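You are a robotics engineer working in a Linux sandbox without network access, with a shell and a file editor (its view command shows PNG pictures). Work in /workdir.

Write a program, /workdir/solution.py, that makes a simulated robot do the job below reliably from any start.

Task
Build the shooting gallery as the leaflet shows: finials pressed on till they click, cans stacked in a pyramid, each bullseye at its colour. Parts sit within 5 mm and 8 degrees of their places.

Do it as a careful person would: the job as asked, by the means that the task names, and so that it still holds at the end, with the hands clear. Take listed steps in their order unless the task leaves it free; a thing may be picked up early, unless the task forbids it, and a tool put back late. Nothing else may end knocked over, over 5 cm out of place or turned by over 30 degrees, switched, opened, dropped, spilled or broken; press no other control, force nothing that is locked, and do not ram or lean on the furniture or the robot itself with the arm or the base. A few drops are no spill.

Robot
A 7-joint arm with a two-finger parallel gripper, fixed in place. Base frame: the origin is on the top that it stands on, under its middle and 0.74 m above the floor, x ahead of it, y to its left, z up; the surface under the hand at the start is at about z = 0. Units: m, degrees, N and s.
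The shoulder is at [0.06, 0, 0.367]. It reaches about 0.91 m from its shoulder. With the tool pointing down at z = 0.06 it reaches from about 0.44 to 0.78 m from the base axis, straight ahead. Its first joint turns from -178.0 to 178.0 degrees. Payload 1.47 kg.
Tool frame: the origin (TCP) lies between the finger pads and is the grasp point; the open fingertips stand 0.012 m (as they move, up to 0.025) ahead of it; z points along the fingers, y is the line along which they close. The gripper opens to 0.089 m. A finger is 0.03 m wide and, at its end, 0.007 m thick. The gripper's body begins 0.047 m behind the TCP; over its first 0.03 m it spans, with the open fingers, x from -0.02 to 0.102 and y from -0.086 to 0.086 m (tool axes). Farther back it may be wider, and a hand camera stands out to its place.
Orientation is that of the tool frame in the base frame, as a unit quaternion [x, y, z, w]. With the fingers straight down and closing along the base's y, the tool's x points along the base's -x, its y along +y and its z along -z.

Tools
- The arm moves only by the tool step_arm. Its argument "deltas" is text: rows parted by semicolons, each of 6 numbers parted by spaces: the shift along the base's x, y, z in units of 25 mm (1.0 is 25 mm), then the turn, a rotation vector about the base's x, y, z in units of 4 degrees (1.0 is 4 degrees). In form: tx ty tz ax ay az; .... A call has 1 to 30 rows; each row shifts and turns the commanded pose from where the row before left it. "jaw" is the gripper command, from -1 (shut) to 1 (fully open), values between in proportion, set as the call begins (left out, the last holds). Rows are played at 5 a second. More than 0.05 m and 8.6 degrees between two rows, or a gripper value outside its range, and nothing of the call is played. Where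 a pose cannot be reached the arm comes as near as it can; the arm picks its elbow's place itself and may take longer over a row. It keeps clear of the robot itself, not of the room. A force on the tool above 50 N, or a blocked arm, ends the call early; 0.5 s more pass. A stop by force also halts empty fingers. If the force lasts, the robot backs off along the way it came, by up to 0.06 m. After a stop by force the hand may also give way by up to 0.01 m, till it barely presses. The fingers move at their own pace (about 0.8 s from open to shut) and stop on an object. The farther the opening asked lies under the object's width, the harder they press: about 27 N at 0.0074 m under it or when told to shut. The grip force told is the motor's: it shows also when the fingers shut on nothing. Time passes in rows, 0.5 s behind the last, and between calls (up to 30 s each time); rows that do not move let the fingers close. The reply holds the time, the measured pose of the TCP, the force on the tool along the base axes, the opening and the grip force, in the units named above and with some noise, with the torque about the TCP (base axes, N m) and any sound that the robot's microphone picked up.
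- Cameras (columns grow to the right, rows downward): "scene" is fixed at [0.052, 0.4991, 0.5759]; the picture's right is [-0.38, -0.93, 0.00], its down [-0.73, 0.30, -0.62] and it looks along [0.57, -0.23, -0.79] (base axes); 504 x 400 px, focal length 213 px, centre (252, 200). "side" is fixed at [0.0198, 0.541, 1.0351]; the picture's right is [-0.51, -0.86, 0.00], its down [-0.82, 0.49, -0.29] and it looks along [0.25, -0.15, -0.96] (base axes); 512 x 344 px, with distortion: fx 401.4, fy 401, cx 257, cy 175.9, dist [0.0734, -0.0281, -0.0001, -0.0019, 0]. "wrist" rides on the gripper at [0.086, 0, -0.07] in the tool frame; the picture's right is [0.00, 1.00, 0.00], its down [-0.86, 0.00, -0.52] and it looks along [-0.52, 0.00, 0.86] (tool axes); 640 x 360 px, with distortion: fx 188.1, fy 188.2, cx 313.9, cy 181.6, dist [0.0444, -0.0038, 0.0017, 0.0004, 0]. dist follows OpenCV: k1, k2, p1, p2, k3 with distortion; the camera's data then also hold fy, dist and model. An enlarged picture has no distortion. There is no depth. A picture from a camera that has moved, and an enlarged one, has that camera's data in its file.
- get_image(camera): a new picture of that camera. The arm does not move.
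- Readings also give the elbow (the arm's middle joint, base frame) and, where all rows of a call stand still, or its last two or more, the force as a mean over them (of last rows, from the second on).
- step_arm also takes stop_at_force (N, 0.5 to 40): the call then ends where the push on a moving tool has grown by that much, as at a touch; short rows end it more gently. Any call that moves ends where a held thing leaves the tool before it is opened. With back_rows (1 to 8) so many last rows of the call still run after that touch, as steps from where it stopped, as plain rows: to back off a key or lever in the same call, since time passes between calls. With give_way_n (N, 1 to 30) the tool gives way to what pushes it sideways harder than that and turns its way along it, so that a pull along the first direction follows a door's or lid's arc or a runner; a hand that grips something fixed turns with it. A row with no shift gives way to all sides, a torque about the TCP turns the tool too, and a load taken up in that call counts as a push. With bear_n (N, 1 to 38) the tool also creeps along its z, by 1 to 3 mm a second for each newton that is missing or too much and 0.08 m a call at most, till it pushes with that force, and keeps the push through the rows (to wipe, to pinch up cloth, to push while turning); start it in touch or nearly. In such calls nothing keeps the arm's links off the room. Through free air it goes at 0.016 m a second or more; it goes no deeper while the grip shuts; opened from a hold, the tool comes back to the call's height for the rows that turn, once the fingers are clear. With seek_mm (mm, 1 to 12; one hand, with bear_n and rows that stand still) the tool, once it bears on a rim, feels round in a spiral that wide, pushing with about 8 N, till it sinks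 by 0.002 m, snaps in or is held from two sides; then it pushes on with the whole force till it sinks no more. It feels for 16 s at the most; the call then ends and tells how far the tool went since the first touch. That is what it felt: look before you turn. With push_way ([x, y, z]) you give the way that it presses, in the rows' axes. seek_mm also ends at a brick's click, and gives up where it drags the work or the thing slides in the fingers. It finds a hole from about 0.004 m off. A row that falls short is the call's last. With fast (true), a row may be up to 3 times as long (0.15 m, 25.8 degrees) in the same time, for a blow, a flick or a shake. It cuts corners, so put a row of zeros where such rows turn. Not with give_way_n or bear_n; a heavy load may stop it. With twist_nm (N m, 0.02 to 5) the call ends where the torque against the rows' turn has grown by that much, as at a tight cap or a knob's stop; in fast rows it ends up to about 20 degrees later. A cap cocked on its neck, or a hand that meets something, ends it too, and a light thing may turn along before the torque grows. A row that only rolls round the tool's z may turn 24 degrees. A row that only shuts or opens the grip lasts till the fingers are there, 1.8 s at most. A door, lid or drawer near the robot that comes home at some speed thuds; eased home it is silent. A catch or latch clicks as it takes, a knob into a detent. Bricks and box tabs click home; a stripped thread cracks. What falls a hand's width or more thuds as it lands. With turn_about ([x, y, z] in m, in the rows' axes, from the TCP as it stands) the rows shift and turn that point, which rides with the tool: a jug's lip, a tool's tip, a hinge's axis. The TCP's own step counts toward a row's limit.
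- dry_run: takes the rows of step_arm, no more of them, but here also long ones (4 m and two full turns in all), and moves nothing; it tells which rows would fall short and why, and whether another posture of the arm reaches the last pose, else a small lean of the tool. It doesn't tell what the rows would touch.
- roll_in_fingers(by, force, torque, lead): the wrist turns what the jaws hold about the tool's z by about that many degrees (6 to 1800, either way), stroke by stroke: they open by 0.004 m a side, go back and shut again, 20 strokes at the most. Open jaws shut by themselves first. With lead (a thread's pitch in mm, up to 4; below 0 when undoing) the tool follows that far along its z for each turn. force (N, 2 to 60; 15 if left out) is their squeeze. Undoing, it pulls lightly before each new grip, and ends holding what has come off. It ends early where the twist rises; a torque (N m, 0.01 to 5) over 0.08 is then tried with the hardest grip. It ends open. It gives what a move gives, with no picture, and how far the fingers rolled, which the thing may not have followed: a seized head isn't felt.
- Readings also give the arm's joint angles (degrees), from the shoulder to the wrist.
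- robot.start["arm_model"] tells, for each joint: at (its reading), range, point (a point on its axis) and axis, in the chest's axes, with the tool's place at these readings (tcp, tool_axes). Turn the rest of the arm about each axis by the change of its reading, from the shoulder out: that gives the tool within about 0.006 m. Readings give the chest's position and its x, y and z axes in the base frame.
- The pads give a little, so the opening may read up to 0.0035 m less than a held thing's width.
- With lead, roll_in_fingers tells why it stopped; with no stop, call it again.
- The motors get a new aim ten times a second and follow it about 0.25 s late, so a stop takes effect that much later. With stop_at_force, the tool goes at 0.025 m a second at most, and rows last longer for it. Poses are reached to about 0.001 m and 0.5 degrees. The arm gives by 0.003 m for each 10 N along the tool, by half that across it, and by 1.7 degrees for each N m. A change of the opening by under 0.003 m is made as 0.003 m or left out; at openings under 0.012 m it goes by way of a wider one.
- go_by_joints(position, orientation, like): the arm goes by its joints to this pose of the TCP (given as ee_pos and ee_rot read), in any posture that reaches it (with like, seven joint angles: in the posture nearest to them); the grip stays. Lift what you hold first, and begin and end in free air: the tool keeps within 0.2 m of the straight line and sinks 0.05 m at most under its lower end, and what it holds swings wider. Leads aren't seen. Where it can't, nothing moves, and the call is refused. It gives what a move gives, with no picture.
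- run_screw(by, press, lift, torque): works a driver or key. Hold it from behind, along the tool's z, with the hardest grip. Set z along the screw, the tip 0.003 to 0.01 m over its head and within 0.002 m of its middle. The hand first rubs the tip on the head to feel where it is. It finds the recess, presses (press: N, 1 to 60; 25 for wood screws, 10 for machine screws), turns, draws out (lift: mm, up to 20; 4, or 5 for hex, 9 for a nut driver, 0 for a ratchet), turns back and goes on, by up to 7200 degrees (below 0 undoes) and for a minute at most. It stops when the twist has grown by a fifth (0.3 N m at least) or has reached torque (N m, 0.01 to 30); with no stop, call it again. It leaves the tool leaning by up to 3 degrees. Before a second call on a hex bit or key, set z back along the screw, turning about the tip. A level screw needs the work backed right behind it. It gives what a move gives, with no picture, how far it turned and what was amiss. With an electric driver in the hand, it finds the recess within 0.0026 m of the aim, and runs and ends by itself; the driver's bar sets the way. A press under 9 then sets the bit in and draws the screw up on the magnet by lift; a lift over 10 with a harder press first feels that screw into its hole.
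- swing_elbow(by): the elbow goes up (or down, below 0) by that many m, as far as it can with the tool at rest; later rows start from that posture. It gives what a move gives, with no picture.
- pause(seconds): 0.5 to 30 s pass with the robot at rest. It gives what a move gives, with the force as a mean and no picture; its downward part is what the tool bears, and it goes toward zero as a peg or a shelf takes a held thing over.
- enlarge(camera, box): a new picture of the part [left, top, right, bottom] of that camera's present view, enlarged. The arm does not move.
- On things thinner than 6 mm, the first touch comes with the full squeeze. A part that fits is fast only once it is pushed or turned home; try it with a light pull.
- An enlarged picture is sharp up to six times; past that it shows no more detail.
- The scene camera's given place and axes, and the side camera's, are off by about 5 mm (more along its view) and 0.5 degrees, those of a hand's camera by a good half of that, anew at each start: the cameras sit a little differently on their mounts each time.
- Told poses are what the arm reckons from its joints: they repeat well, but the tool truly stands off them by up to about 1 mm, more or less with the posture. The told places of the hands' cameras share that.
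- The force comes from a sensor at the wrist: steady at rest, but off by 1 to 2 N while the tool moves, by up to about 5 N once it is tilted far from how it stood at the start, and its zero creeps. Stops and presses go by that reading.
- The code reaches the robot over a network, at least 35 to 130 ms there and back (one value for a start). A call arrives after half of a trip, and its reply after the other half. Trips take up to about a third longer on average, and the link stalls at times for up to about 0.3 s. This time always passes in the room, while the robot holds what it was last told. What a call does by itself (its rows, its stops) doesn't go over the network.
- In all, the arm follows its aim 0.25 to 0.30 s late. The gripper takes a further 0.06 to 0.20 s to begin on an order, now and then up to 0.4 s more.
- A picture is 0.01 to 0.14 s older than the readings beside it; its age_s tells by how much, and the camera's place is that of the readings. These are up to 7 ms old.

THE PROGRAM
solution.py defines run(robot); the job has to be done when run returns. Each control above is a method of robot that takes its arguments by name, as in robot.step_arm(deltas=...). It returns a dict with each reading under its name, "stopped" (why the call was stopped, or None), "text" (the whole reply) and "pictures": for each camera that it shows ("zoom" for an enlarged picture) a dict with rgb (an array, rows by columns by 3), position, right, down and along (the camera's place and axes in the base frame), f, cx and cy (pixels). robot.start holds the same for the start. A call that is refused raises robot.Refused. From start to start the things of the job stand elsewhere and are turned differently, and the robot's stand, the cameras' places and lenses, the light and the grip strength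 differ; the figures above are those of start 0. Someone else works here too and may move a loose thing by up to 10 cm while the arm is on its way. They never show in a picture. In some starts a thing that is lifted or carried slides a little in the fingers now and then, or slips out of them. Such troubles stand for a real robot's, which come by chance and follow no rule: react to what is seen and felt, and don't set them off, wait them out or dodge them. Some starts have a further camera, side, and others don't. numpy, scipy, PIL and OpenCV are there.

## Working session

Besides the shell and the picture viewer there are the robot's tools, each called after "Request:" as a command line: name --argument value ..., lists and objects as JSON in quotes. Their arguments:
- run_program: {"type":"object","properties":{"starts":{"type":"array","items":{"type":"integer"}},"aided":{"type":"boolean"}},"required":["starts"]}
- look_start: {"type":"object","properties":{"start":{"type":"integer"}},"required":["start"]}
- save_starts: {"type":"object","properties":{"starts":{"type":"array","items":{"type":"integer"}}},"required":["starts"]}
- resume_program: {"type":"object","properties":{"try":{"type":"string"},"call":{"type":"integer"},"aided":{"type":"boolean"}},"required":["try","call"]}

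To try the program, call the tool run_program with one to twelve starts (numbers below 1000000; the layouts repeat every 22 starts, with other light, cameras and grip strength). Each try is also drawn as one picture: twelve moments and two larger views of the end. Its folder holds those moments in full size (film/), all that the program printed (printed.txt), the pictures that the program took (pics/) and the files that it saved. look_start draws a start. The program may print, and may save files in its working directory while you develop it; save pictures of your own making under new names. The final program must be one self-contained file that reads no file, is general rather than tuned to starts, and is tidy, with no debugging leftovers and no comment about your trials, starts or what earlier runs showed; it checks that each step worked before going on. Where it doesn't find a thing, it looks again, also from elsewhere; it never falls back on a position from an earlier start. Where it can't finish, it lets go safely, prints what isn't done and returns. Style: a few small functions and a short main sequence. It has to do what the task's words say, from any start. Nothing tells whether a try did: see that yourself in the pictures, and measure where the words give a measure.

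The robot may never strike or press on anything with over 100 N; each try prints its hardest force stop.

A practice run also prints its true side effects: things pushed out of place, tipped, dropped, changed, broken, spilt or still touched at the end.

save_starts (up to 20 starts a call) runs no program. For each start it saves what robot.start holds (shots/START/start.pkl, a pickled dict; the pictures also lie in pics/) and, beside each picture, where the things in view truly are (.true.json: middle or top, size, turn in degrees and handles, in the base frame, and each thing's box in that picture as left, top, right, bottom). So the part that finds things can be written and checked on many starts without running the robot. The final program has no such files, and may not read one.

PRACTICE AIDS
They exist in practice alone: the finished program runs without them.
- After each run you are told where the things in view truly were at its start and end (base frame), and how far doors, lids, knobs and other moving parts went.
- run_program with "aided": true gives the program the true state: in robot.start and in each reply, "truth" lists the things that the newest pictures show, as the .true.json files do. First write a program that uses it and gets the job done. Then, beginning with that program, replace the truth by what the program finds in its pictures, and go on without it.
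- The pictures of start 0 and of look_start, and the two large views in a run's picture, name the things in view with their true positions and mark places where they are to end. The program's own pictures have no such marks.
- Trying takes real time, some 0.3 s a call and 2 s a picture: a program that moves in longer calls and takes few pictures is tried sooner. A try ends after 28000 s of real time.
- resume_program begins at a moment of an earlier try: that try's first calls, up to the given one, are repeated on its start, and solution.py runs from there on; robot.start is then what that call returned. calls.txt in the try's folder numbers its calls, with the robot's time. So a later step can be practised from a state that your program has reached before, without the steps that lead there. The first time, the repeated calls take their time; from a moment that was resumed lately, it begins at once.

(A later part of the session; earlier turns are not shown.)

```bash
cd /workdir && ls && wc -l src/*.py && cat src/a_geometry.py src/c_kit.py src/d_arm.py
```

```text
ba.py
build.py
cal0.npy
data
dev_tail.py
dv.py
ed.py
geo.py
lib0.py
mont.py
ov.py
pics
pk.py
rp.py
runs
shots
solution.py
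src
src_v1
start0
t.py
t10.py
t11.py
t12.py
t13.py
t14.py
t2.py
t3.py
t4.py
t5.py
t6.py
t7.py
t8.py
t9.py
top.py
tr.py
v
x
  152 src/a_geometry.py
  217 src/b_vision.py
  245 src/c_kit.py
  174 src/d_arm.py
  110 src/e_setup.py
  127 src/g_search.py
  150 src/h_bench.py
  140 src/i_plan.py
  188 src/j_steps.py
   30 src/z_main.py
 1533 total
"""Builds the shooting gallery of the leaflet.

Lengths are in mm and angles in degrees; poses are 4x4 matrices.
Kit frame:  origin on the mat under the middle of the base board, x to the right, y to the back.
Part frame: origin in the middle of the part's underside, z up.
Hand frame: origin between the shut fingertips, x toward the camera, y along the jaws, z toward the wrist.
"""
from collections import Counter
from contextlib import suppress
from dataclasses import dataclass
from functools import cached_property, lru_cache
from itertools import chain, permutations, product

import cv2
import numpy as np
from numpy.linalg import inv, norm
from scipy.ndimage import grey_dilation, map_coordinates, maximum_filter
from scipy.optimize import least_squares
from scipy.spatial.transform import Rotation


class Trouble(Exception):
    """A step did not work."""


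def must(stop):
    if stop:
        raise Trouble(f"the arm was {stop.split(';')[0]}")


# ---------------------------------------------------------------- poses and solids

def at(x=0.0, y=0.0, z=0.0):
    pose = np.eye(4)
    pose[:3, 3] = x, y, z
    return pose


def motion(six):
    """The pose for a shift and a rotation vector."""
    pose = at(*six[:3])
    pose[:3, :3] = Rotation.from_rotvec(np.array(six[3:], float), degrees=True).as_matrix()
    return pose


def turn(x=0.0, y=0.0, z=0.0):
    return motion([0, 0, 0, x, y, z])


def difference(start, end):
    """The shift and the rotation vector from one pose to another, along the outer axes."""
    rotation = Rotation.from_matrix(end[:3, :3] @ start[:3, :3].T)
    return np.r_[end[:3, 3] - start[:3, 3], rotation.as_rotvec(degrees=True)]


def moved(pose, six):
    """The pose shifted, and turned about its own origin, along the outer axes."""
    return at(*pose[:3, 3]) @ motion(six) @ at(*-pose[:3, 3]) @ pose


def apply(pose, points):
    return np.asarray(points, float) @ pose[:3, :3].T + pose[:3, 3]


def coordinates(frame, points):
    """The points' x, y and z in a frame, as three arrays."""
    points = np.asarray(points, float)
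    return (frame[:3, :3].T @ (points.reshape(-1, 3).T - frame[:3, 3:])).reshape(3, *points.shape[:-1])


def heading(vector):
    return np.degrees(np.arctan2(vector[1], vector[0]))


def tilt(pose):
    return np.degrees(np.arccos(np.clip(pose[2, 2], -1, 1)))


def wrap(angle):
    return (angle + 180) % 360 - 180


def corners(xs, ys, zs):
    return np.array(list(product(xs, ys, zs)), float)


def ring(radius, z, x=0.0, y=0.0):
    angles = np.linspace(0, 2 * np.pi, 64, endpoint=False)
    return np.c_[x + radius * np.cos(angles), y + radius * np.sin(angles), np.full(64, float(z))]


@dataclass(eq=False)
class Solid:
    """A box, or a cylinder along its z."""
    pose: np.ndarray
    half: np.ndarray
    round: bool = False

    def put(self, pose):
        return Solid(pose @ self.pose, self.half, self.round)

    def distance(self, points):
        x, y, z = np.abs(coordinates(self.pose, points))
        sides = [np.hypot(x, y)] if self.round else [x, y]
        out = np.array([length - half for length, half in zip([*sides, z], self.half[self.round:])])
        return np.sqrt((np.maximum(out, 0) ** 2).sum(0)) + np.minimum(out.max(0), 0)

    def hides(self, eye, points):
        enter, leave = 0, 1
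        for origin, ends, half in zip(coordinates(self.pose, eye), coordinates(self.pose, points), self.half):
            near, far = (np.array([[-half], [half]]) - origin) / (ends - origin + 1e-9)
            enter, leave = np.maximum(enter, np.minimum(near, far)), np.minimum(leave, np.maximum(near, far))
        return enter < leave

    @cached_property
    def bounds(self):
        extent = np.abs(self.pose[:3, :3]) @ self.half
        return self.pose[:3, 3] - extent, self.pose[:3, 3] + extent

    def skin(self, spacing):
        """Points on the surface."""
        grid = corners(*(np.linspace(-1, 1, int(np.ceil(2 * h / spacing)) + 1) for h in self.half))
        grid = grid[np.abs(grid).max(1) == 1]
        if self.round:
            grid[:, :2] *= np.abs(grid[:, :2]).max(1)[:, None] / (norm(grid[:, :2], axis=1)[:, None] + 1e-9)
        return apply(self.pose, grid * self.half)


def box(xs, ys, zs):
    limits = np.array([xs, ys, zs], float)
    return Solid(at(*limits.mean(1)), np.abs(limits[:, 1] - limits[:, 0]) / 2)


def cylinder(radius, zs, x=0.0, y=0.0):
    return Solid(at(x, y, np.mean(zs)), np.array([radius, radius, (zs[1] - zs[0]) / 2]), True)


def clearance(points, solids, radii=0.0):
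    """The least gap between the points, or balls round them, and the solids; 30 mm counts as plenty."""
    lows, highs = np.array([solid.bounds for solid in solids]).transpose(1, 0, 2)
    apart = np.maximum(lows - (points.T + radii).max(1), (points.T - radii).min(1) - highs).max(1)
    gap = 30
    for number in np.argsort(apart):
        if apart[number] < gap:
            gap = min(gap, (solids[number].distance(points) - radii).min())
    return gap


def span(half, middle=0.0):
    return middle - half, middle + half


# ---------------------------------------------------------------- the kit

TABLE_TOP, BOARD_TOP, BLOCK_TOP, HOLE_FLOOR, POST_TOP = -11, 18, 36, 3, 128
PAD = 15.5
DOTS = (-90, -30, 30, 90)
MAT, BOARD = box(span(351), (-124, 176), (TABLE_TOP, 0)), box(span(145), span(80), (0, BOARD_TOP))
BLOCK = box(span(54), span(18, -2), (BOARD_TOP, BLOCK_TOP))
TABLE = box(span(1500), span(1500), (-100, TABLE_TOP))
LEAFLET = box(span(211), (0, 60), (0, 311)).put(at(0, 197, TABLE_TOP) @ turn(x=-27.3))
TUB = box((382, 620), (-31, 280), (TABLE_TOP, 68))
SURROUND, LABEL = box(span(157), span(92), (0, 12)), box(span(53), span(9, -107), span(0.1))
WALLS = [box(span(1500), (400, 500), (0, 1500)), box((-700, -590), span(1500), (0, 1500))]
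ROOM = [TABLE, MAT, BOARD, BLOCK, SURROUND, LEAFLET, TUB, *WALLS]


def dot(x):
    return Shape(ring(7.8, BOARD_TOP, x, -68), "colour")


BOARD_SHAPES = [
    *map(dot, DOTS),
    *(Shape(ring(12.5, BLOCK_TOP, x, -2), "dark") for x in (-29, 0, 29)),
    *(Shape(ring(14.5, BLOCK_TOP, x, -2), "bright") for x in (-29, 0, 29)),
    Shape(corners(span(145), span(80), [BOARD_TOP]), "any")]


def ground(points):
    """The height of the surface under each point."""
    tops = [np.where((np.abs(points[..., :2] - solid.pose[:2, 3]) < solid.half[:2]).all(-1),
                     solid.pose[2, 3] + solid.half[2], TABLE_TOP) for solid in (MAT, BOARD, BLOCK)]
    return np.max(tops, axis=0)


@dataclass(eq=False)
class Rest:
    """A way in which a part stands or lies on a level surface.

    pose:   the part's pose over the origin
    yaws:   the headings at which it is searched for
    shapes: the outlines that it shows
    grips:  poses of the fingertips over the origin, each with a cost
    """
    pose: np.ndarray
    yaws: range
    shapes: list
    grips: list


@dataclass(eq=False)
class Kind:
    """A sort of part.

    turns:  motions that leave it looking the same
    rests:  how it may stand or lie, upright first
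    holder: what keeps it upright on the mat at first
    rolls:  by how much the jaws may be askew as they close on it
    """
    name: str
    solids: list
    turns: list
    rests: list
    holder: list = ()
    rolls: tuple = (0,)

    def __post_init__(self):
        self.skin = np.concatenate([solid.skin(6) for solid in self.solids])

    def cloud(self, pose):
        return apply(pose, self.skin)

    def rest(self, pose):
        return min(self.rests, key=lambda rest: tilt(pose @ inv(rest.pose)))

    def stance(self, pose):
        """The frame of the surface on which it would rest in this pose."""
        return pose @ inv(self.rest(pose).pose)

    def alike(self, pose):
        """The poses that look the same and have the same side up."""
        level = self.rest(pose).pose
        return [pose @ turned for turned in self.turns if tilt(level @ turned @ inv(level)) < 1]

    def width(self, grip):
        """How far apart the jaws are when they hold it."""
        solid, axis = self.solids[0], np.abs(grip[:3, 1] @ self.solids[0].pose[:3, :3])
        return 2 * solid.half[axis.argmax()]


@dataclass(eq=False)
class Part:
    """A part, and other poses that it may have instead."""
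    kind: Kind
    colour: str
    pose: np.ndarray
    rivals: list = ()

    @property
    def solids(self):
        return [solid.put(self.pose) for solid in self.kind.solids]


def grips(height, leans, offsets=(0,), yaws=(0,), cost=0.0):
    """Hand poses with the pads' lowest corner at this height, leaning and shifted toward the camera."""
    return [(turn(z=yaw) @ at(offset, 0, height + PAD * abs(np.sin(np.radians(lean)))) @ turn(y=lean),
             cost + abs(lean) / 40 + abs(offset) / 60) for lean, offset, yaw in product(leans, offsets, yaws)]


def tipping_grips(height, x, z, leans=range(30, 61, 5)):
    """Hand poses that lean toward +x, so as to tip a part up. The edge of the fingertips passes through (x, z)."""
    return [(at(x + (z - height) / np.tan(np.radians(lean)), 0, height) @ turn(y=lean) @ at(-PAD) @ turn(z=yaw),
             1 + abs(lean - 45) / 40) for lean, yaw in product(leans, (0, 180))]


def pinches(x, z, depths=(3.5, 7), rolls=(0,), yaw=0, cost=0.0):
    """Hand poses that have the point (x, z) between the pads, so far from their tips."""
    return [(at(x, 0, z) @ turn(x=roll) @ turn(z=yaw) @ turn(y=lean) @ at(-spot, 0, -depth) @ turn(z=flip),
             cost + abs(lean) / 40 + abs(roll) / 10 + abs(spot) / 15 + 2 - depth / 5)
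            for roll, lean, spot, depth, flip in product(rolls, range(-60, 61, 10), (-11, -6, 0, 6, 11), depths, ANY_WAY)]


def yaw_turns(step, flips=()):
    return [flip @ turn(z=yaw) for flip in (np.eye(4), *flips) for yaw in range(0, 360, step)]


def upside_down(height):
    return at(z=height) @ turn(x=180)


def lying(radius, middle, roll=0):
    """The pose of a part that lies with its top toward +x."""
    return at(-middle, 0, radius) @ turn(y=90) @ turn(z=roll)


def near_side(points, eye):
    return (points[:, :2] * (eye[:2] - points[:, :2])).sum(1) > 0


def clear_of_disc(points, eye):
    rays = (eye - points) / norm(eye - points, axis=1)[:, None]
    return (points[:, 2] < 21) & (DISC.distance(points + rays * np.arange(2, 60, 4)[:, None, None]).min(0) > 0.3)


def face_ring(radius, y):
    return apply(at(z=43) @ turn(x=90), ring(radius, -y))


UPRIGHT, ANY_WAY = np.eye(4), (0, 180)

POST_SHAPES = [
    Shape(np.r_[corners(span(11), span(13), [0]), corners(span(12), span(14), [1, 125])], "any"),
    Shape(corners(span(12), span(14), [125]), "any",
          lambda points, eye: (eye[2] > 130) & ((points[:, 0] < 4) | (np.abs(points[:, 1]) > 7))),
    Shape(np.r_[ring(4.2, 125, -4), ring(4.2, 145, -4), ring(2.2, 149, -4)], "any"),
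    Shape(corners([12], span(3.5), [0, 118]), "dark", lambda points, eye: (eye[0] > 30) & (points[:, 2] < 115))]
POST = Kind("post", [box(span(12), span(14), (0, 125)), cylinder(4.2, (125, 149), -4)], [UPRIGHT], [
    Rest(UPRIGHT, range(0, 360, 45), POST_SHAPES, grips(90, range(-30, 31, 10), yaws=(0, 90, 180, 270))),
    *(Rest(lying(radius, 62, roll), range(0, 360, 6), POST_SHAPES,
           tipping_grips(4, 25, 12) + tipping_grips(4, 5, 12) + grips(6, (-20, 0, 20), (-30, 0, 30), ANY_WAY))
      for radius, roll in ((12, 0), (14, 90), (12, 180), (14, 270)))],
    [box(span(20), span(22), (0, 12))])

SLAT_OUTLINE = Shape(np.r_[corners(span(114.5), span(3), [2, 34]), corners(span(112.5), span(3), [0, 36])], "colour")
SLAT_TOP = Shape(corners(span(113.5), span(3), [36]), "any")
SLAT = Kind("slat", [box(span(114.5), span(3), (0, 36))], yaw_turns(180, [upside_down(36)]), [
    Rest(UPRIGHT, range(0, 180, 2), [SLAT_OUTLINE, SLAT_TOP],
         [grip for height, cost in ((6, 0), (16, 0.8)) for offsets, extra in (((20, 30), 0), ((-70, -55, -35, 50, 70), 0.7))
          for grip in grips(height, range(-20, 21, 5), offsets, cost=cost + extra)]),
    Rest(at(0, 18, 3) @ turn(x=90), range(0, 180, 3), [SLAT_OUTLINE], grips(1, [0], (-60, -30, 0, 30, 60)))],
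    [box(span(6, x), span(11), (0, 12)) for x in (-85, 85)], (0, *range(-9, 0), *range(1, 10)))

BEAM = Kind("beam", [box(span(140), span(14), (0, 12))], yaw_turns(180), [
    Rest(UPRIGHT, range(0, 180, 3),
         [Shape(corners(span(140), span(14), [0, 12]), "colour"), *(Shape(ring(6.5, 12, x), "dark") for x in (-124, 124))],
         grips(2.5, range(-15, 16, 5), (-90, -80, -70, 35, 50, 70, 80, 90)))], rolls=(0, -3, 3, -6, 6))

FINIAL_OUTLINE = Shape(np.concatenate([ring(*size) for size in ((9.9, 0), (10.5, 0.6), (10.5, 13), (9, 18), (4.5, 21))]), "any")
FINIAL = Kind("finial", [cylinder(10.5, (0, 20))], yaw_turns(10), [
    Rest(UPRIGHT, range(1), [Shape(ring(9, 18), "any", near_side), FINIAL_OUTLINE],
         grips(3, range(-35, 36, 5), (-6, 0, 6)) + grips(6, range(-20, 21, 10), (-6, 0, 6), cost=0.5)),
    Rest(lying(10.5, 10), range(0, 360, 45), [FINIAL_OUTLINE],
         tipping_grips(1.5, -4, 10.5) + pinches(-3.5, 10.5, rolls=(0, -10, 10))
         + pinches(0.5, 10.5, (-1.5, 4), yaw=90, cost=1)),
    Rest(upside_down(21), range(1), [Shape(ring(9.9, 0), "any"), Shape(ring(5, 0), "dark"), FINIAL_OUTLINE],
         tipping_grips(1.5, 0, 12) + pinches(0, 14))])

CAN_BAND = [Shape(ring(12.5, z), "colour", near_side) for z in (6, 22)]
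CAN = Kind("can", [cylinder(12.5, (0, 28))], yaw_turns(10, [upside_down(28)]), [
    Rest(UPRIGHT, range(1), [Shape(ring(12, 28), "any"), *CAN_BAND], grips(3.5, range(-40, 41, 5), (-6, 0, 3, 6))),
    Rest(lying(12.5, 14), range(0, 180, 30), [Shape(np.r_[ring(12.5, 0), ring(12.5, 28)], "any"), *CAN_BAND],
         tipping_grips(2, -3, 12.5) + pinches(0, 12.5) + pinches(0, 12.5, (-4, 4), yaw=90, cost=1))])

DISC = cylinder(20, span(3)).put(at(z=43) @ turn(x=90))
BULLSEYE_SHAPES = [
    Shape(np.r_[face_ring(20, -3), face_ring(20, 3)], "colour", lambda points, _: points[:, 2] > 26),
    Shape(np.r_[corners(span(6.2), span(2.2), [0]), corners(span(7), span(3), [0.8, 24])], "any", clear_of_disc)]
BULLSEYE = Kind(
    "bullseye", [DISC, box(span(7), span(3), (0, 25))], yaw_turns(180), [
        Rest(UPRIGHT, range(0, 180, 15), BULLSEYE_SHAPES, grips(42, range(-30, 31, 10))),
        Rest(lying(3, 43, 90), range(0, 360, 30), BULLSEYE_SHAPES, tipping_grips(1, -2.5, 3.5) + grips(1, [0], yaws=ANY_WAY)),
        Rest(at(z=20) @ turn(y=72) @ at(z=-43), range(0, 360, 15), BULLSEYE_SHAPES, tipping_grips(8, 0, 16, range(20, 56, 5)))],
    [box(span(15), span(11), (0, 12))], (0, -4, 4, -7, 7, -10, 10))


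@dataclass(eq=False)
class Seat:
    """A place for a part.

    depth:  how far it is let down into its guides
    push:   the force that brings it home, in N
    shapes: outlines to aim by
    """
    kind: Kind
    colour: str
    pose: np.ndarray
    depth: float = 0
    push: float = 3
    shapes: list = ()
    part: Part = None


def hole(x, y, half_x, half_y):
    """The two rims of a chamfered hole in the board."""
    return [Shape(corners(span(half_x + grow, x), span(half_y + grow, y), [BOARD_TOP - 1.2 + grow]), "any")
            for grow in (0, 1.2)]


def peg(x):
    tip = ring(2.2, POST_TOP + 24, x, 54)
    return [Shape(np.r_[ring(4.2, POST_TOP + 12, x, 54), ring(4.2, POST_TOP + 20, x, 54), tip], "any"), Shape(tip, "any")]


def leaflet(side, dots):
    """The seats in the leaflet's order. Each row of cans begins at this side, 1 for right and -1 for left."""
    slats, rows = zip(("green", "teal", "blue"), BOARD_TOP + 36 * np.arange(3)), [(29, 0, -29), (14.5, -14.5), (0,)]
    return [
        *(Seat(POST, "wood", at(x, 54, HOLE_FLOOR) @ turn(z=yaw), BOARD_TOP - HOLE_FLOOR, 10, hole(x, 54, 12.2, 14.2))
          for x, yaw in ((-120, 0), (120, 180))),
        *(Seat(SLAT, colour, at(0, 54, z), POST_TOP - z, 5) for colour, z in slats),
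        Seat(BEAM, "red", at(0, 54, POST_TOP), 24, 6),
        *(Seat(FINIAL, "white", at(x, 54, POST_TOP + 12), 12, 5, peg(x)) for x in (-124, 124)),
        *(Seat(CAN, "orange", at(side * x, -2, BLOCK_TOP + 28 * row)) for row, xs in enumerate(rows) for x in xs),
        *(Seat(BULLSEYE, colour, at(x, -52, HOLE_FLOOR), BOARD_TOP - HOLE_FLOOR, 6, [*hole(x, -52, 7.3, 3.3), dot(x)])
          for colour, x in zip(dots, DOTS))]


# ---------------------------------------------------------------- the arm

TOOL = at(z=25) @ turn(x=180)
MOUNT = at(86, 0, 95) @ turn(y=31.08) @ turn(z=-90) @ turn(x=180)
WIDEST, STILL = 88.8, "0 0 0 0 0 0"
SHOULDER, UPPER_ARM, FOREARM, NEAREST, FARTHEST = np.array([60.0, 0.0, 367.0]), 298, 351, 155, 644
MAST = cylinder(40, (100, 1100), -105, 170)
STAND = [box(span(140), (-132, 215), (68, 100)), cylinder(85, (0, 68)), cylinder(80, (100, 480), 60), MAST]


def finger_rise(opening):
    """The fingertips move on an arc: how far they stand back at this opening."""
    return (opening / 2 - 10) ** 2 / 91


def finger_solids(opening):
    half, rise = opening / 2, finger_rise(opening)
    pieces = [(PAD, 0, 7.5, 0, 39), (9, 7.5, 13.5, 8, 39), (14, 4, 17, 39, 72)]
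    return [box(span(x), (side * (half + inner), side * (half + outer)), (rise + low, rise + high))
            for side in (-1, 1) for x, inner, outer, low, high in pieces]


@lru_cache
def hand_cloud(opening):
    """Points on the hand, with the radius of the ball that each stands for."""
    half, rise = opening / 2, finger_rise(opening)
    elbow = [np.interp(opening, [6, 25, 40, 89], values) for values in ([56, 65, 70, 87], [64, 68, 72, 92])]
    joints = np.array([(half + 15, rise + 42), (half + 26, rise + 55), elbow, (52, elbow[1] + 30)])
    link = np.concatenate([np.linspace(a, b, 6) for a, b in zip(joints, joints[1:])])
    fine = [solid.skin(6) for solid in finger_solids(opening)]
    fine += [np.c_[np.full(len(link), x), side * link[:, 0], link[:, 1]] for x in (-7, 7) for side in (-1, 1)]
    fine.append(box(span(14), span(14), span(14)).put(at(92, 0, 107) @ turn(y=36)).skin(7))
    coarse = [box((-20, 27), span(52), (72, 105)), box((-33, 37), span(52), (105, 165)),
              box((-58, -30), span(18), (105, 147)), box((35, 90), span(6), (120, 150))]
    fine, coarse = np.concatenate(fine), np.concatenate([solid.skin(13) for solid in coarse])
    wrist = np.linspace([0, 0, 190], [0, 0, 340], 6)
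    return np.r_[fine, coarse, wrist], np.repeat([0, 2, 55], [len(fine), len(coarse), len(wrist)])


class Arm:
    """The robot, moved and read in the kit frame."""

    def __init__(self, robot):
        self.robot, self.reading, self.kit = robot, robot.start, np.eye(4)
        self.lens = robot.start["pictures"]["wrist"]
        self.mount, self.heard = MOUNT, ""

    @property
    def hand(self):
        tool = at(*1000 * np.asarray(self.reading["ee_pos"]))
        tool[:3, :3] = Rotation.from_quat(self.reading["ee_rot"]).as_matrix()
        return inv(self.kit) @ tool @ inv(TOOL)

    @property
    def opening(self):
        return 1000 * self.reading["opening"]

    @property
    def shoulder(self):
        return apply(inv(self.kit), SHOULDER)

    def reach(self, hand):
        """The way from the shoulder to the middle of the wrist, which lies beside the hand's axis."""
        x, y, _ = coordinates(hand, self.shoulder)
        return apply(hand, [76 * x / np.hypot(x, y), 76 * y / np.hypot(x, y), 272]) - self.shoulder

    def spare(self, hand):
        """How far the arm is from being stretched, from being folded, and from having its elbow at the mast."""
        x, y, z = self.reach(hand)
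        length, level = norm([x, y, z]), np.hypot(x, y)
        cosine = (UPPER_ARM ** 2 + length ** 2 - FOREARM ** 2) / (2 * UPPER_ARM * length)
        rise = np.arctan2(z, level) + np.arccos(np.clip(cosine, -1, 1))
        elbow = self.shoulder + UPPER_ARM * np.array([x / level * np.cos(rise), y / level * np.cos(rise), np.sin(rise)])
        return min(FARTHEST - length, length - NEAREST, MAST.distance(apply(self.kit, elbow)) - 95)

    def within_reach(self, hand, margin=0):
        """The pose, shifted toward or away from the shoulder if it is too far or too near."""
        way = turn(z=self.outward(hand))[:3, 0]
        poses = (at(*shift * way) @ hand for shift in sorted(range(-400, 400, 4), key=abs))
        return next((pose for pose in poses if self.spare(pose) >= margin), hand)

    def outward(self, hand):
        return heading(apply(hand, [0, 0, 272]) - self.shoulder)

    def swing(self, hand):
        """How far the camera is turned away from pointing outward. The last joint ends at 175 degrees."""
        return wrap(self.outward(hand) - heading(hand[:, 0]))

    def between(self, start, end, spacing):
        """Poses along the straight line, turning the way that the last joint allows."""
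        yaws = [heading(start[:, 0]), heading(end[:, 0])]
        yaw = wrap(self.outward(end) - self.outward(start)) - self.swing(end) + self.swing(start)
        leans = [turn(z=-angle) @ at(*-pose[:3, 3]) @ pose for angle, pose in zip(yaws, (start, end))]
        lean, shift = difference(*leans), end[:3, 3] - start[:3, 3]
        count = int(np.ceil(max(norm(shift) / spacing, (abs(yaw) + norm(lean)) / min(spacing / 3, 8), 1)))
        return [at(*start[:3, 3] + share * shift) @ turn(z=yaws[0] + share * yaw) @ motion(share * lean) @ leans[0]
                for share in np.arange(1, count + 1) / count]

    def rows(self, poses):
        tools, rows = [self.kit @ pose @ TOOL for pose in [self.hand, *poses]], []
        for step in map(difference, tools, tools[1:]):
            count = int(max(norm(step[:3]) / 45, norm(step[3:]) / 8)) + 1
            rows += [" ".join(f"{value:.4f}" for value in step / count / np.repeat([25, 4], 3))] * count
        return rows

    def play(self, rows, **options):
        """Returns why the robot stopped early, if it did."""
        for first in range(0, len(rows), 30):
            try:
                self.reading = self.robot.step_arm(deltas=";".join(rows[first:first + 30]), **options)
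            except self.robot.Refused as refusal:
                return f"refused a move: {refusal}"
            self.heard += self.reading.get("heard") or ""
            if self.reading["stopped"]:
                return self.reading["stopped"]

    def follow(self, poses, **options):
        return self.play(self.rows([*poses, poses[-1]]), **options)

    def move(self, hand, spacing=30, **options):
        return self.follow(self.between(self.hand, hand, spacing), **options)

    def settle(self, hand, point):
        """Corrects the pose in small steps until this point of the hand frame is where it should be."""
        for _ in range(3):
            if norm(apply(self.hand, point) - apply(hand, point)) > 0.45:
                self.follow([hand])

    def raise_elbow(self):
        """The elbow drifts sideways as the arm moves. Brings it back on top, in small steps, with the hand at rest."""
        for _ in range(12):
            joints = np.array(self.reading["joint angles"])
            step = np.clip(joints[2], -25, 25)
            if abs(step) < 12:
                return
            joints[[0, 2]] += step, -step
            try:
                self.reading = self.robot.go_by_joints(
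                    position=list(self.reading["ee_pos"]), orientation=list(self.reading["ee_rot"]), like=joints.tolist())
            except self.robot.Refused:
                return
            print('elbow', joints.round(), np.round(self.reading["joint angles"]), self.reading['t'])  # dev
            if abs(self.reading["joint angles"][2]) > abs(joints[2] + step) - 2:
                return

    def reaches(self, hand):
        """Asks the robot whether it can go straight to this pose."""
        return "would fall short" not in self.robot.dry_run(deltas=";".join(self.rows([hand])))

    def open_to(self, opening):
        self.play([STILL] * 3, jaw=float(np.clip(2 * opening / WIDEST - 1, -1, 1)))

    def holds(self, width):
        return self.reading["finger_force"] > 8 and -4 < self.opening - width < 3

    def wrist_view(self, picture):
        hand = self.hand
        hand[:3, :3] = (inv(self.kit) @ told_camera(picture) @ inv(MOUNT))[:3, :3]
        palm = box((-20, 27), span(self.opening / 2 + 45), (70, 165))
        return View(picture, hand @ self.mount, hand, [solid.put(hand) for solid in (*finger_solids(self.opening + 1), palm)])

    def look(self, points=None):
        """A picture from the hand's camera, enlarged round the points if any are given."""
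        size = np.array(self.lens["rgb"].shape[1::-1])
        if points is not None:
            pixels = View(self.lens, self.hand @ self.mount).project(points).clip(0, size)
            half = size * np.clip(((np.ptp(pixels, axis=0) + 16) / size).max(), 1 / 6, 1) / 2
            middle = np.clip((pixels.min(0) + pixels.max(0)) / 2, half, size - half)
        if points is None or half[0] > 0.4 * size[0]:
            return self.wrist_view(self.robot.get_image(camera="wrist")["pictures"]["wrist"])
        frame = [int(value) for value in np.r_[middle - half, middle + half]]
        return self.wrist_view(self.robot.enlarge(camera="wrist", box=frame)["pictures"]["zoom"])
```

```bash
cd /workdir && cat src/h_bench.py src/i_plan.py
```

```text
# ---------------------------------------------------------------- what is where

HEADINGS = (90, -90, 45, 135, 0, 180, -45, -135)


class Bench:
    """The arm, the room and the parts, as far as they are known."""

    def __init__(self, arm, board_view):
        self.arm, self.gains, self.parts, self.holders = arm, white_balance(board_view), [], []
        self.failed_picks = []
        self.fixed = ROOM + [solid.put(inv(arm.kit)) for solid in STAND]
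        self.seats = leaflet(1 if arm.shoulder[0] > 0 else -1, dot_colours(board_view, self.gains))

    def solids(self, without=None):
        return self.fixed + self.holders + [solid for part in self.parts if part is not without for solid in part.solids]

    def next_seat(self):
        return next((seat for seat in self.seats if not seat.part), None)

    def loose(self, kind, colour):
        seated = [seat.part for seat in self.seats]
        return [part for part in self.parts if (part.kind, part.colour) == (kind, colour) and part not in seated]

    def route(self, end, load):
        """Legs that lead up, across and down, no higher than is needed to pass everything."""
        arm, routes = self.arm, []
        start, solids = arm.hand, self.solids(load[0] if load else None)
        points, radii = hand_cloud(round(arm.opening))
        if load:
            cloud = load[0].kind.cloud(load[1])
            points, radii = np.r_[points, cloud], np.r_[radii, np.zeros(len(cloud))]

        def gap(poses):
            return min(clearance(apply(pose, points), solids, radii) for pose in poses)

        for aside, rise in product((0, 55), range(0, 260, 15)):
            height, out = max(start[2, 3], end[2, 3]) + rise, at(y=aside) @ start
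            stops = [start, out, *(arm.within_reach(at(z=height - pose[2, 3]) @ pose) for pose in (out, end)), end]
            legs = [arm.between(a, b, 15) for a, b in zip(stops, stops[1:])]
            legs[2] = [arm.within_reach(pose) for pose in legs[2]]
            across = gap(legs[2])
            worst = min(across, gap(legs[0] + legs[1] + legs[3])) if across > -3 else across
            routes.append((min(across / 10, worst, 1) - (aside + rise) / 5000, worst, legs))
            if across >= 10 and worst >= 1:
                break
        _, worst, legs = max(routes, key=lambda route: route[0])
        print('travel', aside, rise, round(_, 2), round(worst, 1), end[:3, 3])  # dev
        if worst < -3:
            raise Trouble("there is no free way for the hand")
        return [[*leg[::-2][::-1], leg[-1]] for leg in legs]

    def travel(self, end, opening=None, load=None):
        """Brings the hand to a pose, either with this opening or with a load: a part and its pose in the hand."""
        arm = self.arm
        if opening and opening < arm.opening - 2:
            arm.open_to(opening)
        out, up, across, down = self.route(end, load)
        poses = out + up
        for stage in np.array_split(across, len(across) // 14 + 1):
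            must(arm.follow([*poses, *stage]))
            arm.raise_elbow()
            poses = []
        must(arm.follow(down))
        if opening and opening > arm.opening + 2:
            arm.open_to(opening)

    def look(self, points, without=None):
        """One close picture of the points, or two if they stretch far."""
        arm = self.arm
        whole = View(arm.lens, arm.hand @ arm.mount)
        points = points[whole.sees(points)]
        if len(points) < 2:
            return []
        rows = whole.project(points)[:, 1]
        groups = [rows <= rows.mean(), rows > rows.mean()] if np.ptp(rows) > 170 else [rows > 0]
        views = [arm.look(points[group]) for group in groups]
        for view in views:
            view.blockers += self.solids(without)[5:]
        return views

    def survey(self):
        views = []
        for x, y in [(-270, -30), (-270, 150), (-90, 150), (-90, -30), (90, -30), (90, 150), (270, 150), (270, -30)]:
            self.travel(viewpoint(self.arm, x, y, 330, HEADINGS, -20), WIDEST)
            views += [self.arm.look(corners(span(190, x), span(115, y), [0])), self.arm.look()]
        _pk.dump(([(v.picture, v.camera, v.hand) for v in views], self.arm.kit, self.arm.mount), open('survey.pkl', 'wb'))  # dev
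        return Survey(views, self.gains)

    def inspect(self, survey, kind, colour, poses):
        """Looks at a doubtful place from three sides, and also tries the part propped up on something."""
        cloud, views = np.concatenate([kind.cloud(pose) for pose in poses]), []
        x, y, _ = cloud.mean(0)
        for right, back in ((-75, -45), (75, -45), (0, 80)):
            self.travel(viewpoint(self.arm, x + right, min(y + back, 190), 330, HEADINGS, -20), WIDEST)
            views.append(self.arm.look(corners(*zip(cloud.min(0) - 12, cloud.max(0) + 12))))
            views[-1].blockers += self.solids()[5:]
        fits = survey.rank(kind, colour, poses, views)
        if fits[0][0] < 0.75:
            fits += survey.rank(kind, colour, [at(z=6) @ pose for _, pose in fits[:8]], views, True)
        fits.sort(key=lambda result: -result[0])
        print('inspect', kind.name, colour, round(x), round(y), ' '.join('%d:%.2f' % (kind.rests.index(kind.rest(p)), q) for q, p in fits[:5])); _shot(views, kind.rest(fits[0][1]).shapes, fits[0][1])  # dev
        return fits

    def room_for(self, kind, pose):
        """Whether such a part could have this pose, given what is known to be there."""
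        others = [solid for solid in self.solids()[4:] if solid not in self.holders] + [box(span(205), (205, 400), span(50))]
        return np.mean(np.min([solid.distance(kind.cloud(pose)) for solid in others], axis=0) < 1) < 0.25

    def accept(self, kind, colour, fits, least):
        """Adds the part to the known ones if its best fit is good enough."""
        merit, pose = fits[0]
        if merit < least or not self.room_for(kind, pose):
            return False
        rivals = [pose]
        for worth, other in fits:
            if worth > 0.65 * merit and all(norm(difference(other, same)) > 25 for r in rivals for same in kind.alike(r)):
                rivals.append(other)
        self.parts.append(Part(kind, colour, pose, rivals[1:5]))
        print('find', kind.name, colour, '%.2f' % merit, 'rest', kind.rests.index(kind.rest(pose)), difference(np.eye(4), kind.stance(pose)).round(), ' '.join('%d:%.2f' % (kind.rests.index(kind.rest(p)), q) for q, p in fits[1:4]), 'rivals', len(rivals) - 1)  # dev
        return True

    def find(self, survey, kind, colour, earlier):
        """Looks for as many parts of this sort as are still needed."""
        seats, doubtful = [seat for seat in self.seats if (seat.kind, seat.colour, seat.part) == (kind, colour, None)], []
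        survey.block([LEAFLET, TUB] + [solid for solid in self.solids()[len(ROOM):] if solid.skin(99)[:, 2].max() > 70])
        guesses = chain(survey.guesses(kind, colour, lambda pose: self.room_for(kind, pose), len(seats) + 7),
                        ((0.3, [thing.pose]) for thing in [*earlier, self.next_seat()]
                         if (thing.kind, thing.colour) == (kind, colour) and self.room_for(kind, thing.pose)))
        for score, poses in guesses:
            fits = survey.rank(kind, colour, poses, survey.views)
            print('      ', ' '.join('%d:%.2f' % (kind.rests.index(kind.rest(p)), q) for q, p in fits[:8])) if VERBOSE else 0  # dev
            if not self.accept(kind, colour, fits, 0.58 if tilt(fits[0][1]) < 1 else 0.8):
                doubtful.append((score + fits[0][0], [pose for _, pose in fits[:3]] + poses))
            if len(self.loose(kind, colour)) == len(seats):
                return
        for _, poses in sorted(doubtful, key=lambda place: -place[0])[:5]:
            if len(self.loose(kind, colour)) < len(seats) and self.room_for(kind, poses[0]):
                self.accept(kind, colour, self.inspect(survey, kind, colour, poses), 0.42)

    def take_stock(self):
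        """Forgets where the loose parts were and finds them anew, the large ones first."""
        survey, earlier = self.survey(), self.parts
        self.parts = [seat.part for seat in self.seats if seat.part]
        sorts = {(seat.kind, seat.colour) for seat in self.seats if not seat.part}
        for kind, colour in sorted(sorts, key=lambda sort: (-norm(sort[0].solids[0].half), sort[1])):
            self.find(survey, kind, colour, earlier)
        self.holders = self.holders or [solid.put(part.pose) for part in self.parts for solid in part.kind.holder]


# ---------------------------------------------------------------- choosing a grip

HOVER, SLACK, LONGEST_DROP = 35, 12, 10


@dataclass(eq=False)
class Plan:
    """The hand's pose at the pick, its pose on the part from then on, and where the part is to go."""
    cost: float
    part: Part
    pick: np.ndarray
    grip: np.ndarray
    seat: Seat

    @property
    def width(self):
        return self.part.kind.width(self.grip)


def release_opening(width):
    return max(width + 4, 13)


def reach_cost(arm, hand):
    """How awkward a pose of the hand is for the arm."""
    spare, swing = min(arm.spare(at(z=rise) @ hand) for rise in (0, 60)), abs(arm.swing(hand))
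    if spare < 0 or swing > 158:
        return np.inf
    return 2 * np.exp(-spare / 12) + (swing / 135) ** 6 + swing / 900 + (tilt(hand) / 65) ** 4


def room_cost(hand, width, opening, solids, limit):
    """How tight it is for the hand to come down to a pose, and whether its camera's sight is blocked."""
    clouds = hand_cloud(round(width)), hand_cloud(round(opening))
    if min(clearance(apply(hand, points), ROOM[:4], radii) for points, radii in clouds) < 0.8:
        return np.inf
    line = np.linspace(apply(hand, MOUNT[:3, 3]) + [0, 0, HOVER], hand[:3, 3] + [0, 0, 20], 25)
    (points, radii), gap, blind = clouds[1], 30, 2.5 * (clearance(line, solids) < 6)
    for rise in (0, 12, 25, 45, 70, 110):
        if gap >= 1 and blind + 6 * np.exp(-gap / 2) < limit:
            gap = min(gap, clearance(apply(at(z=rise) @ hand, points), solids, radii))
    return blind + 6 * np.exp(-gap / 2) if gap >= 1 else np.inf


def best_hand(bench, part, hands, width, opening, limit):
    """The cost and the number of the best of these hand poses, if it costs less than the limit."""
    solids, best = bench.solids(part)[4:], (limit, None)
    for cost, number in sorted((reach_cost(bench.arm, hand), n) for n, hand in enumerate(hands)):
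        if cost < best[0]:
            cost += room_cost(hands[number], width, opening, solids, best[0] - cost)
            best = (cost, number) if cost < best[0] else best
    return best


def grip_options(kind, pose):
    """Yields the costs of the grips on a part, each as it is made and as it is once the part lies square in the jaws."""
    rest = kind.rest(pose)
    options = [(cost + abs(roll) / 2.5, tips, roll) for (tips, cost), roll in product(rest.grips, kind.rolls)]
    for cost, tips, roll in sorted(options, key=lambda option: option[0]):
        width = kind.width(inv(rest.pose) @ tips)
        hand = tips @ at(z=-finger_rise(width))
        askew = moved(hand, [0, 0, abs(np.radians(roll)) * (width + SLACK) / 2, roll, 0, 0])
        yield cost, inv(rest.pose) @ askew, inv(rest.pose) @ hand


def releases(kind, grip, seats, longest_drop):
    """The seats with the hand poses at which the part can be let go there, raised if the fingers need it."""
    hands = seats[0].pose @ np.array(kind.turns) @ grip
    found, floor = [], ground(seats[0].pose[:3, 3])
    for number in np.flatnonzero((np.abs(hands[:, 2, 1]) < 0.02) & (hands[:, 2, 2] > 0.42)):
        fingers = apply(hands[number], hand_cloud(round(kind.width(grip)))[0])
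        drop = max(0, floor + 1.5 - fingers[:, 2].min()) if longest_drop else 0
        found += [(seat, drop, seat.pose @ kind.turns[number] @ grip) for seat in seats if drop <= longest_drop]
    return found


def choose_grip(bench, part, pose, seats, longest_drop=0):
    """The best plan that takes the part from this pose to one of the seats, or None."""
    kind, plan, limit, starts = part.kind, None, 14, part.kind.alike(pose)
    for cost, askew, grip in grip_options(kind, pose):
        ends = releases(kind, grip, seats, longest_drop) if seats and cost < limit else []
        if not ends:
            continue
        width, cost = kind.width(grip), cost + min(drop for _, drop, _ in ends) / 5
        picks = [start @ askew for start in starts]
        picks = [pick for pick in picks if all(np.abs(difference(pick, other)).max() > 4 for other in bench.failed_picks)]
        first, pick = best_hand(bench, part, picks, width, width + SLACK, limit - cost)
        if pick is None:
            continue
        hands = [at(z=drop) @ hand for _, drop, hand in ends]
        second, end = best_hand(bench, part, hands, width, release_opening(width), limit - cost - first)
        if end is not None:
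            (seat, drop, hand), limit = ends[end], cost + first + second
            target = Seat(kind, part.colour, at(z=drop) @ seat.pose) if longest_drop else seat
            plan = Plan(limit, part, picks[pick], inv(seat.pose) @ hand, target)
    return plan


def stopovers(bench, part, rest):
    """Free places, on the mat or in front of it, at which the part could rest this way for a moment."""
    spots = corners(range(-300, 301, 20), [-175, *range(-90, 141, 20)], [0])
    spots[:, 2], solids, chosen = ground(spots), bench.solids(part)[2:], []
    room = np.min([solid.distance(spots + [0, 0, 8]) for solid in solids], axis=0)
    costs = [norm(spot - part.pose[:3, 3]) / 500 - min(gap, 45) / 20 + abs(norm(bench.arm.reach(at(*spot))) - 410) / 300
             for spot, gap in zip(spots, room)]
    for spot in spots[np.argsort(costs)]:
        if all(norm(spot - other) > 70 for other in chosen):
            chosen.append(spot)
    poses = [at(*spot) @ turn(z=yaw) @ rest.pose for spot in chosen[:6] for yaw in range(0, 360, 45)[:len(rest.yaws)]]
    return [Seat(part.kind, part.colour, pose) for pose, cloud in zip(poses, map(part.kind.cloud, poses))
            if clearance(cloud, solids) > 8 and np.ptp(ground(cloud)) == 0]


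def next_move(bench, part, pose, seat):
    """A plan that takes the part to its seat, or else tips it nearer to upright at a stopover."""
    plan, rests = choose_grip(bench, part, pose, [seat]), part.kind.rests
    for rest in rests[:rests.index(part.kind.rest(pose))]:
        plan = plan or choose_grip(bench, part, pose, stopovers(bench, part, rest), LONGEST_DROP)
    return plan


def make_plan(bench, seat):
    """A plan for the handiest part that suits the seat. If need be, it is first moved to where it is handier."""
    parts = sorted(bench.loose(seat.kind, seat.colour), key=lambda part: norm(part.pose[:3, 3] - seat.pose[:3, 3]))
    if not parts:
        raise Trouble("none was found")
    for part in parts:
        plan = next_move(bench, part, part.pose, seat)
        if plan:
            return plan
    for part in parts:
        spots = stopovers(bench, part, part.kind.rest(part.pose))
        while plan := choose_grip(bench, part, part.pose, spots):
            onward = next_move(bench, part, plan.seat.pose, seat)
            if onward and onward.cost < 7:
                return plan
            spots.remove(plan.seat)
    raise Trouble("there is no way to grip it")
```

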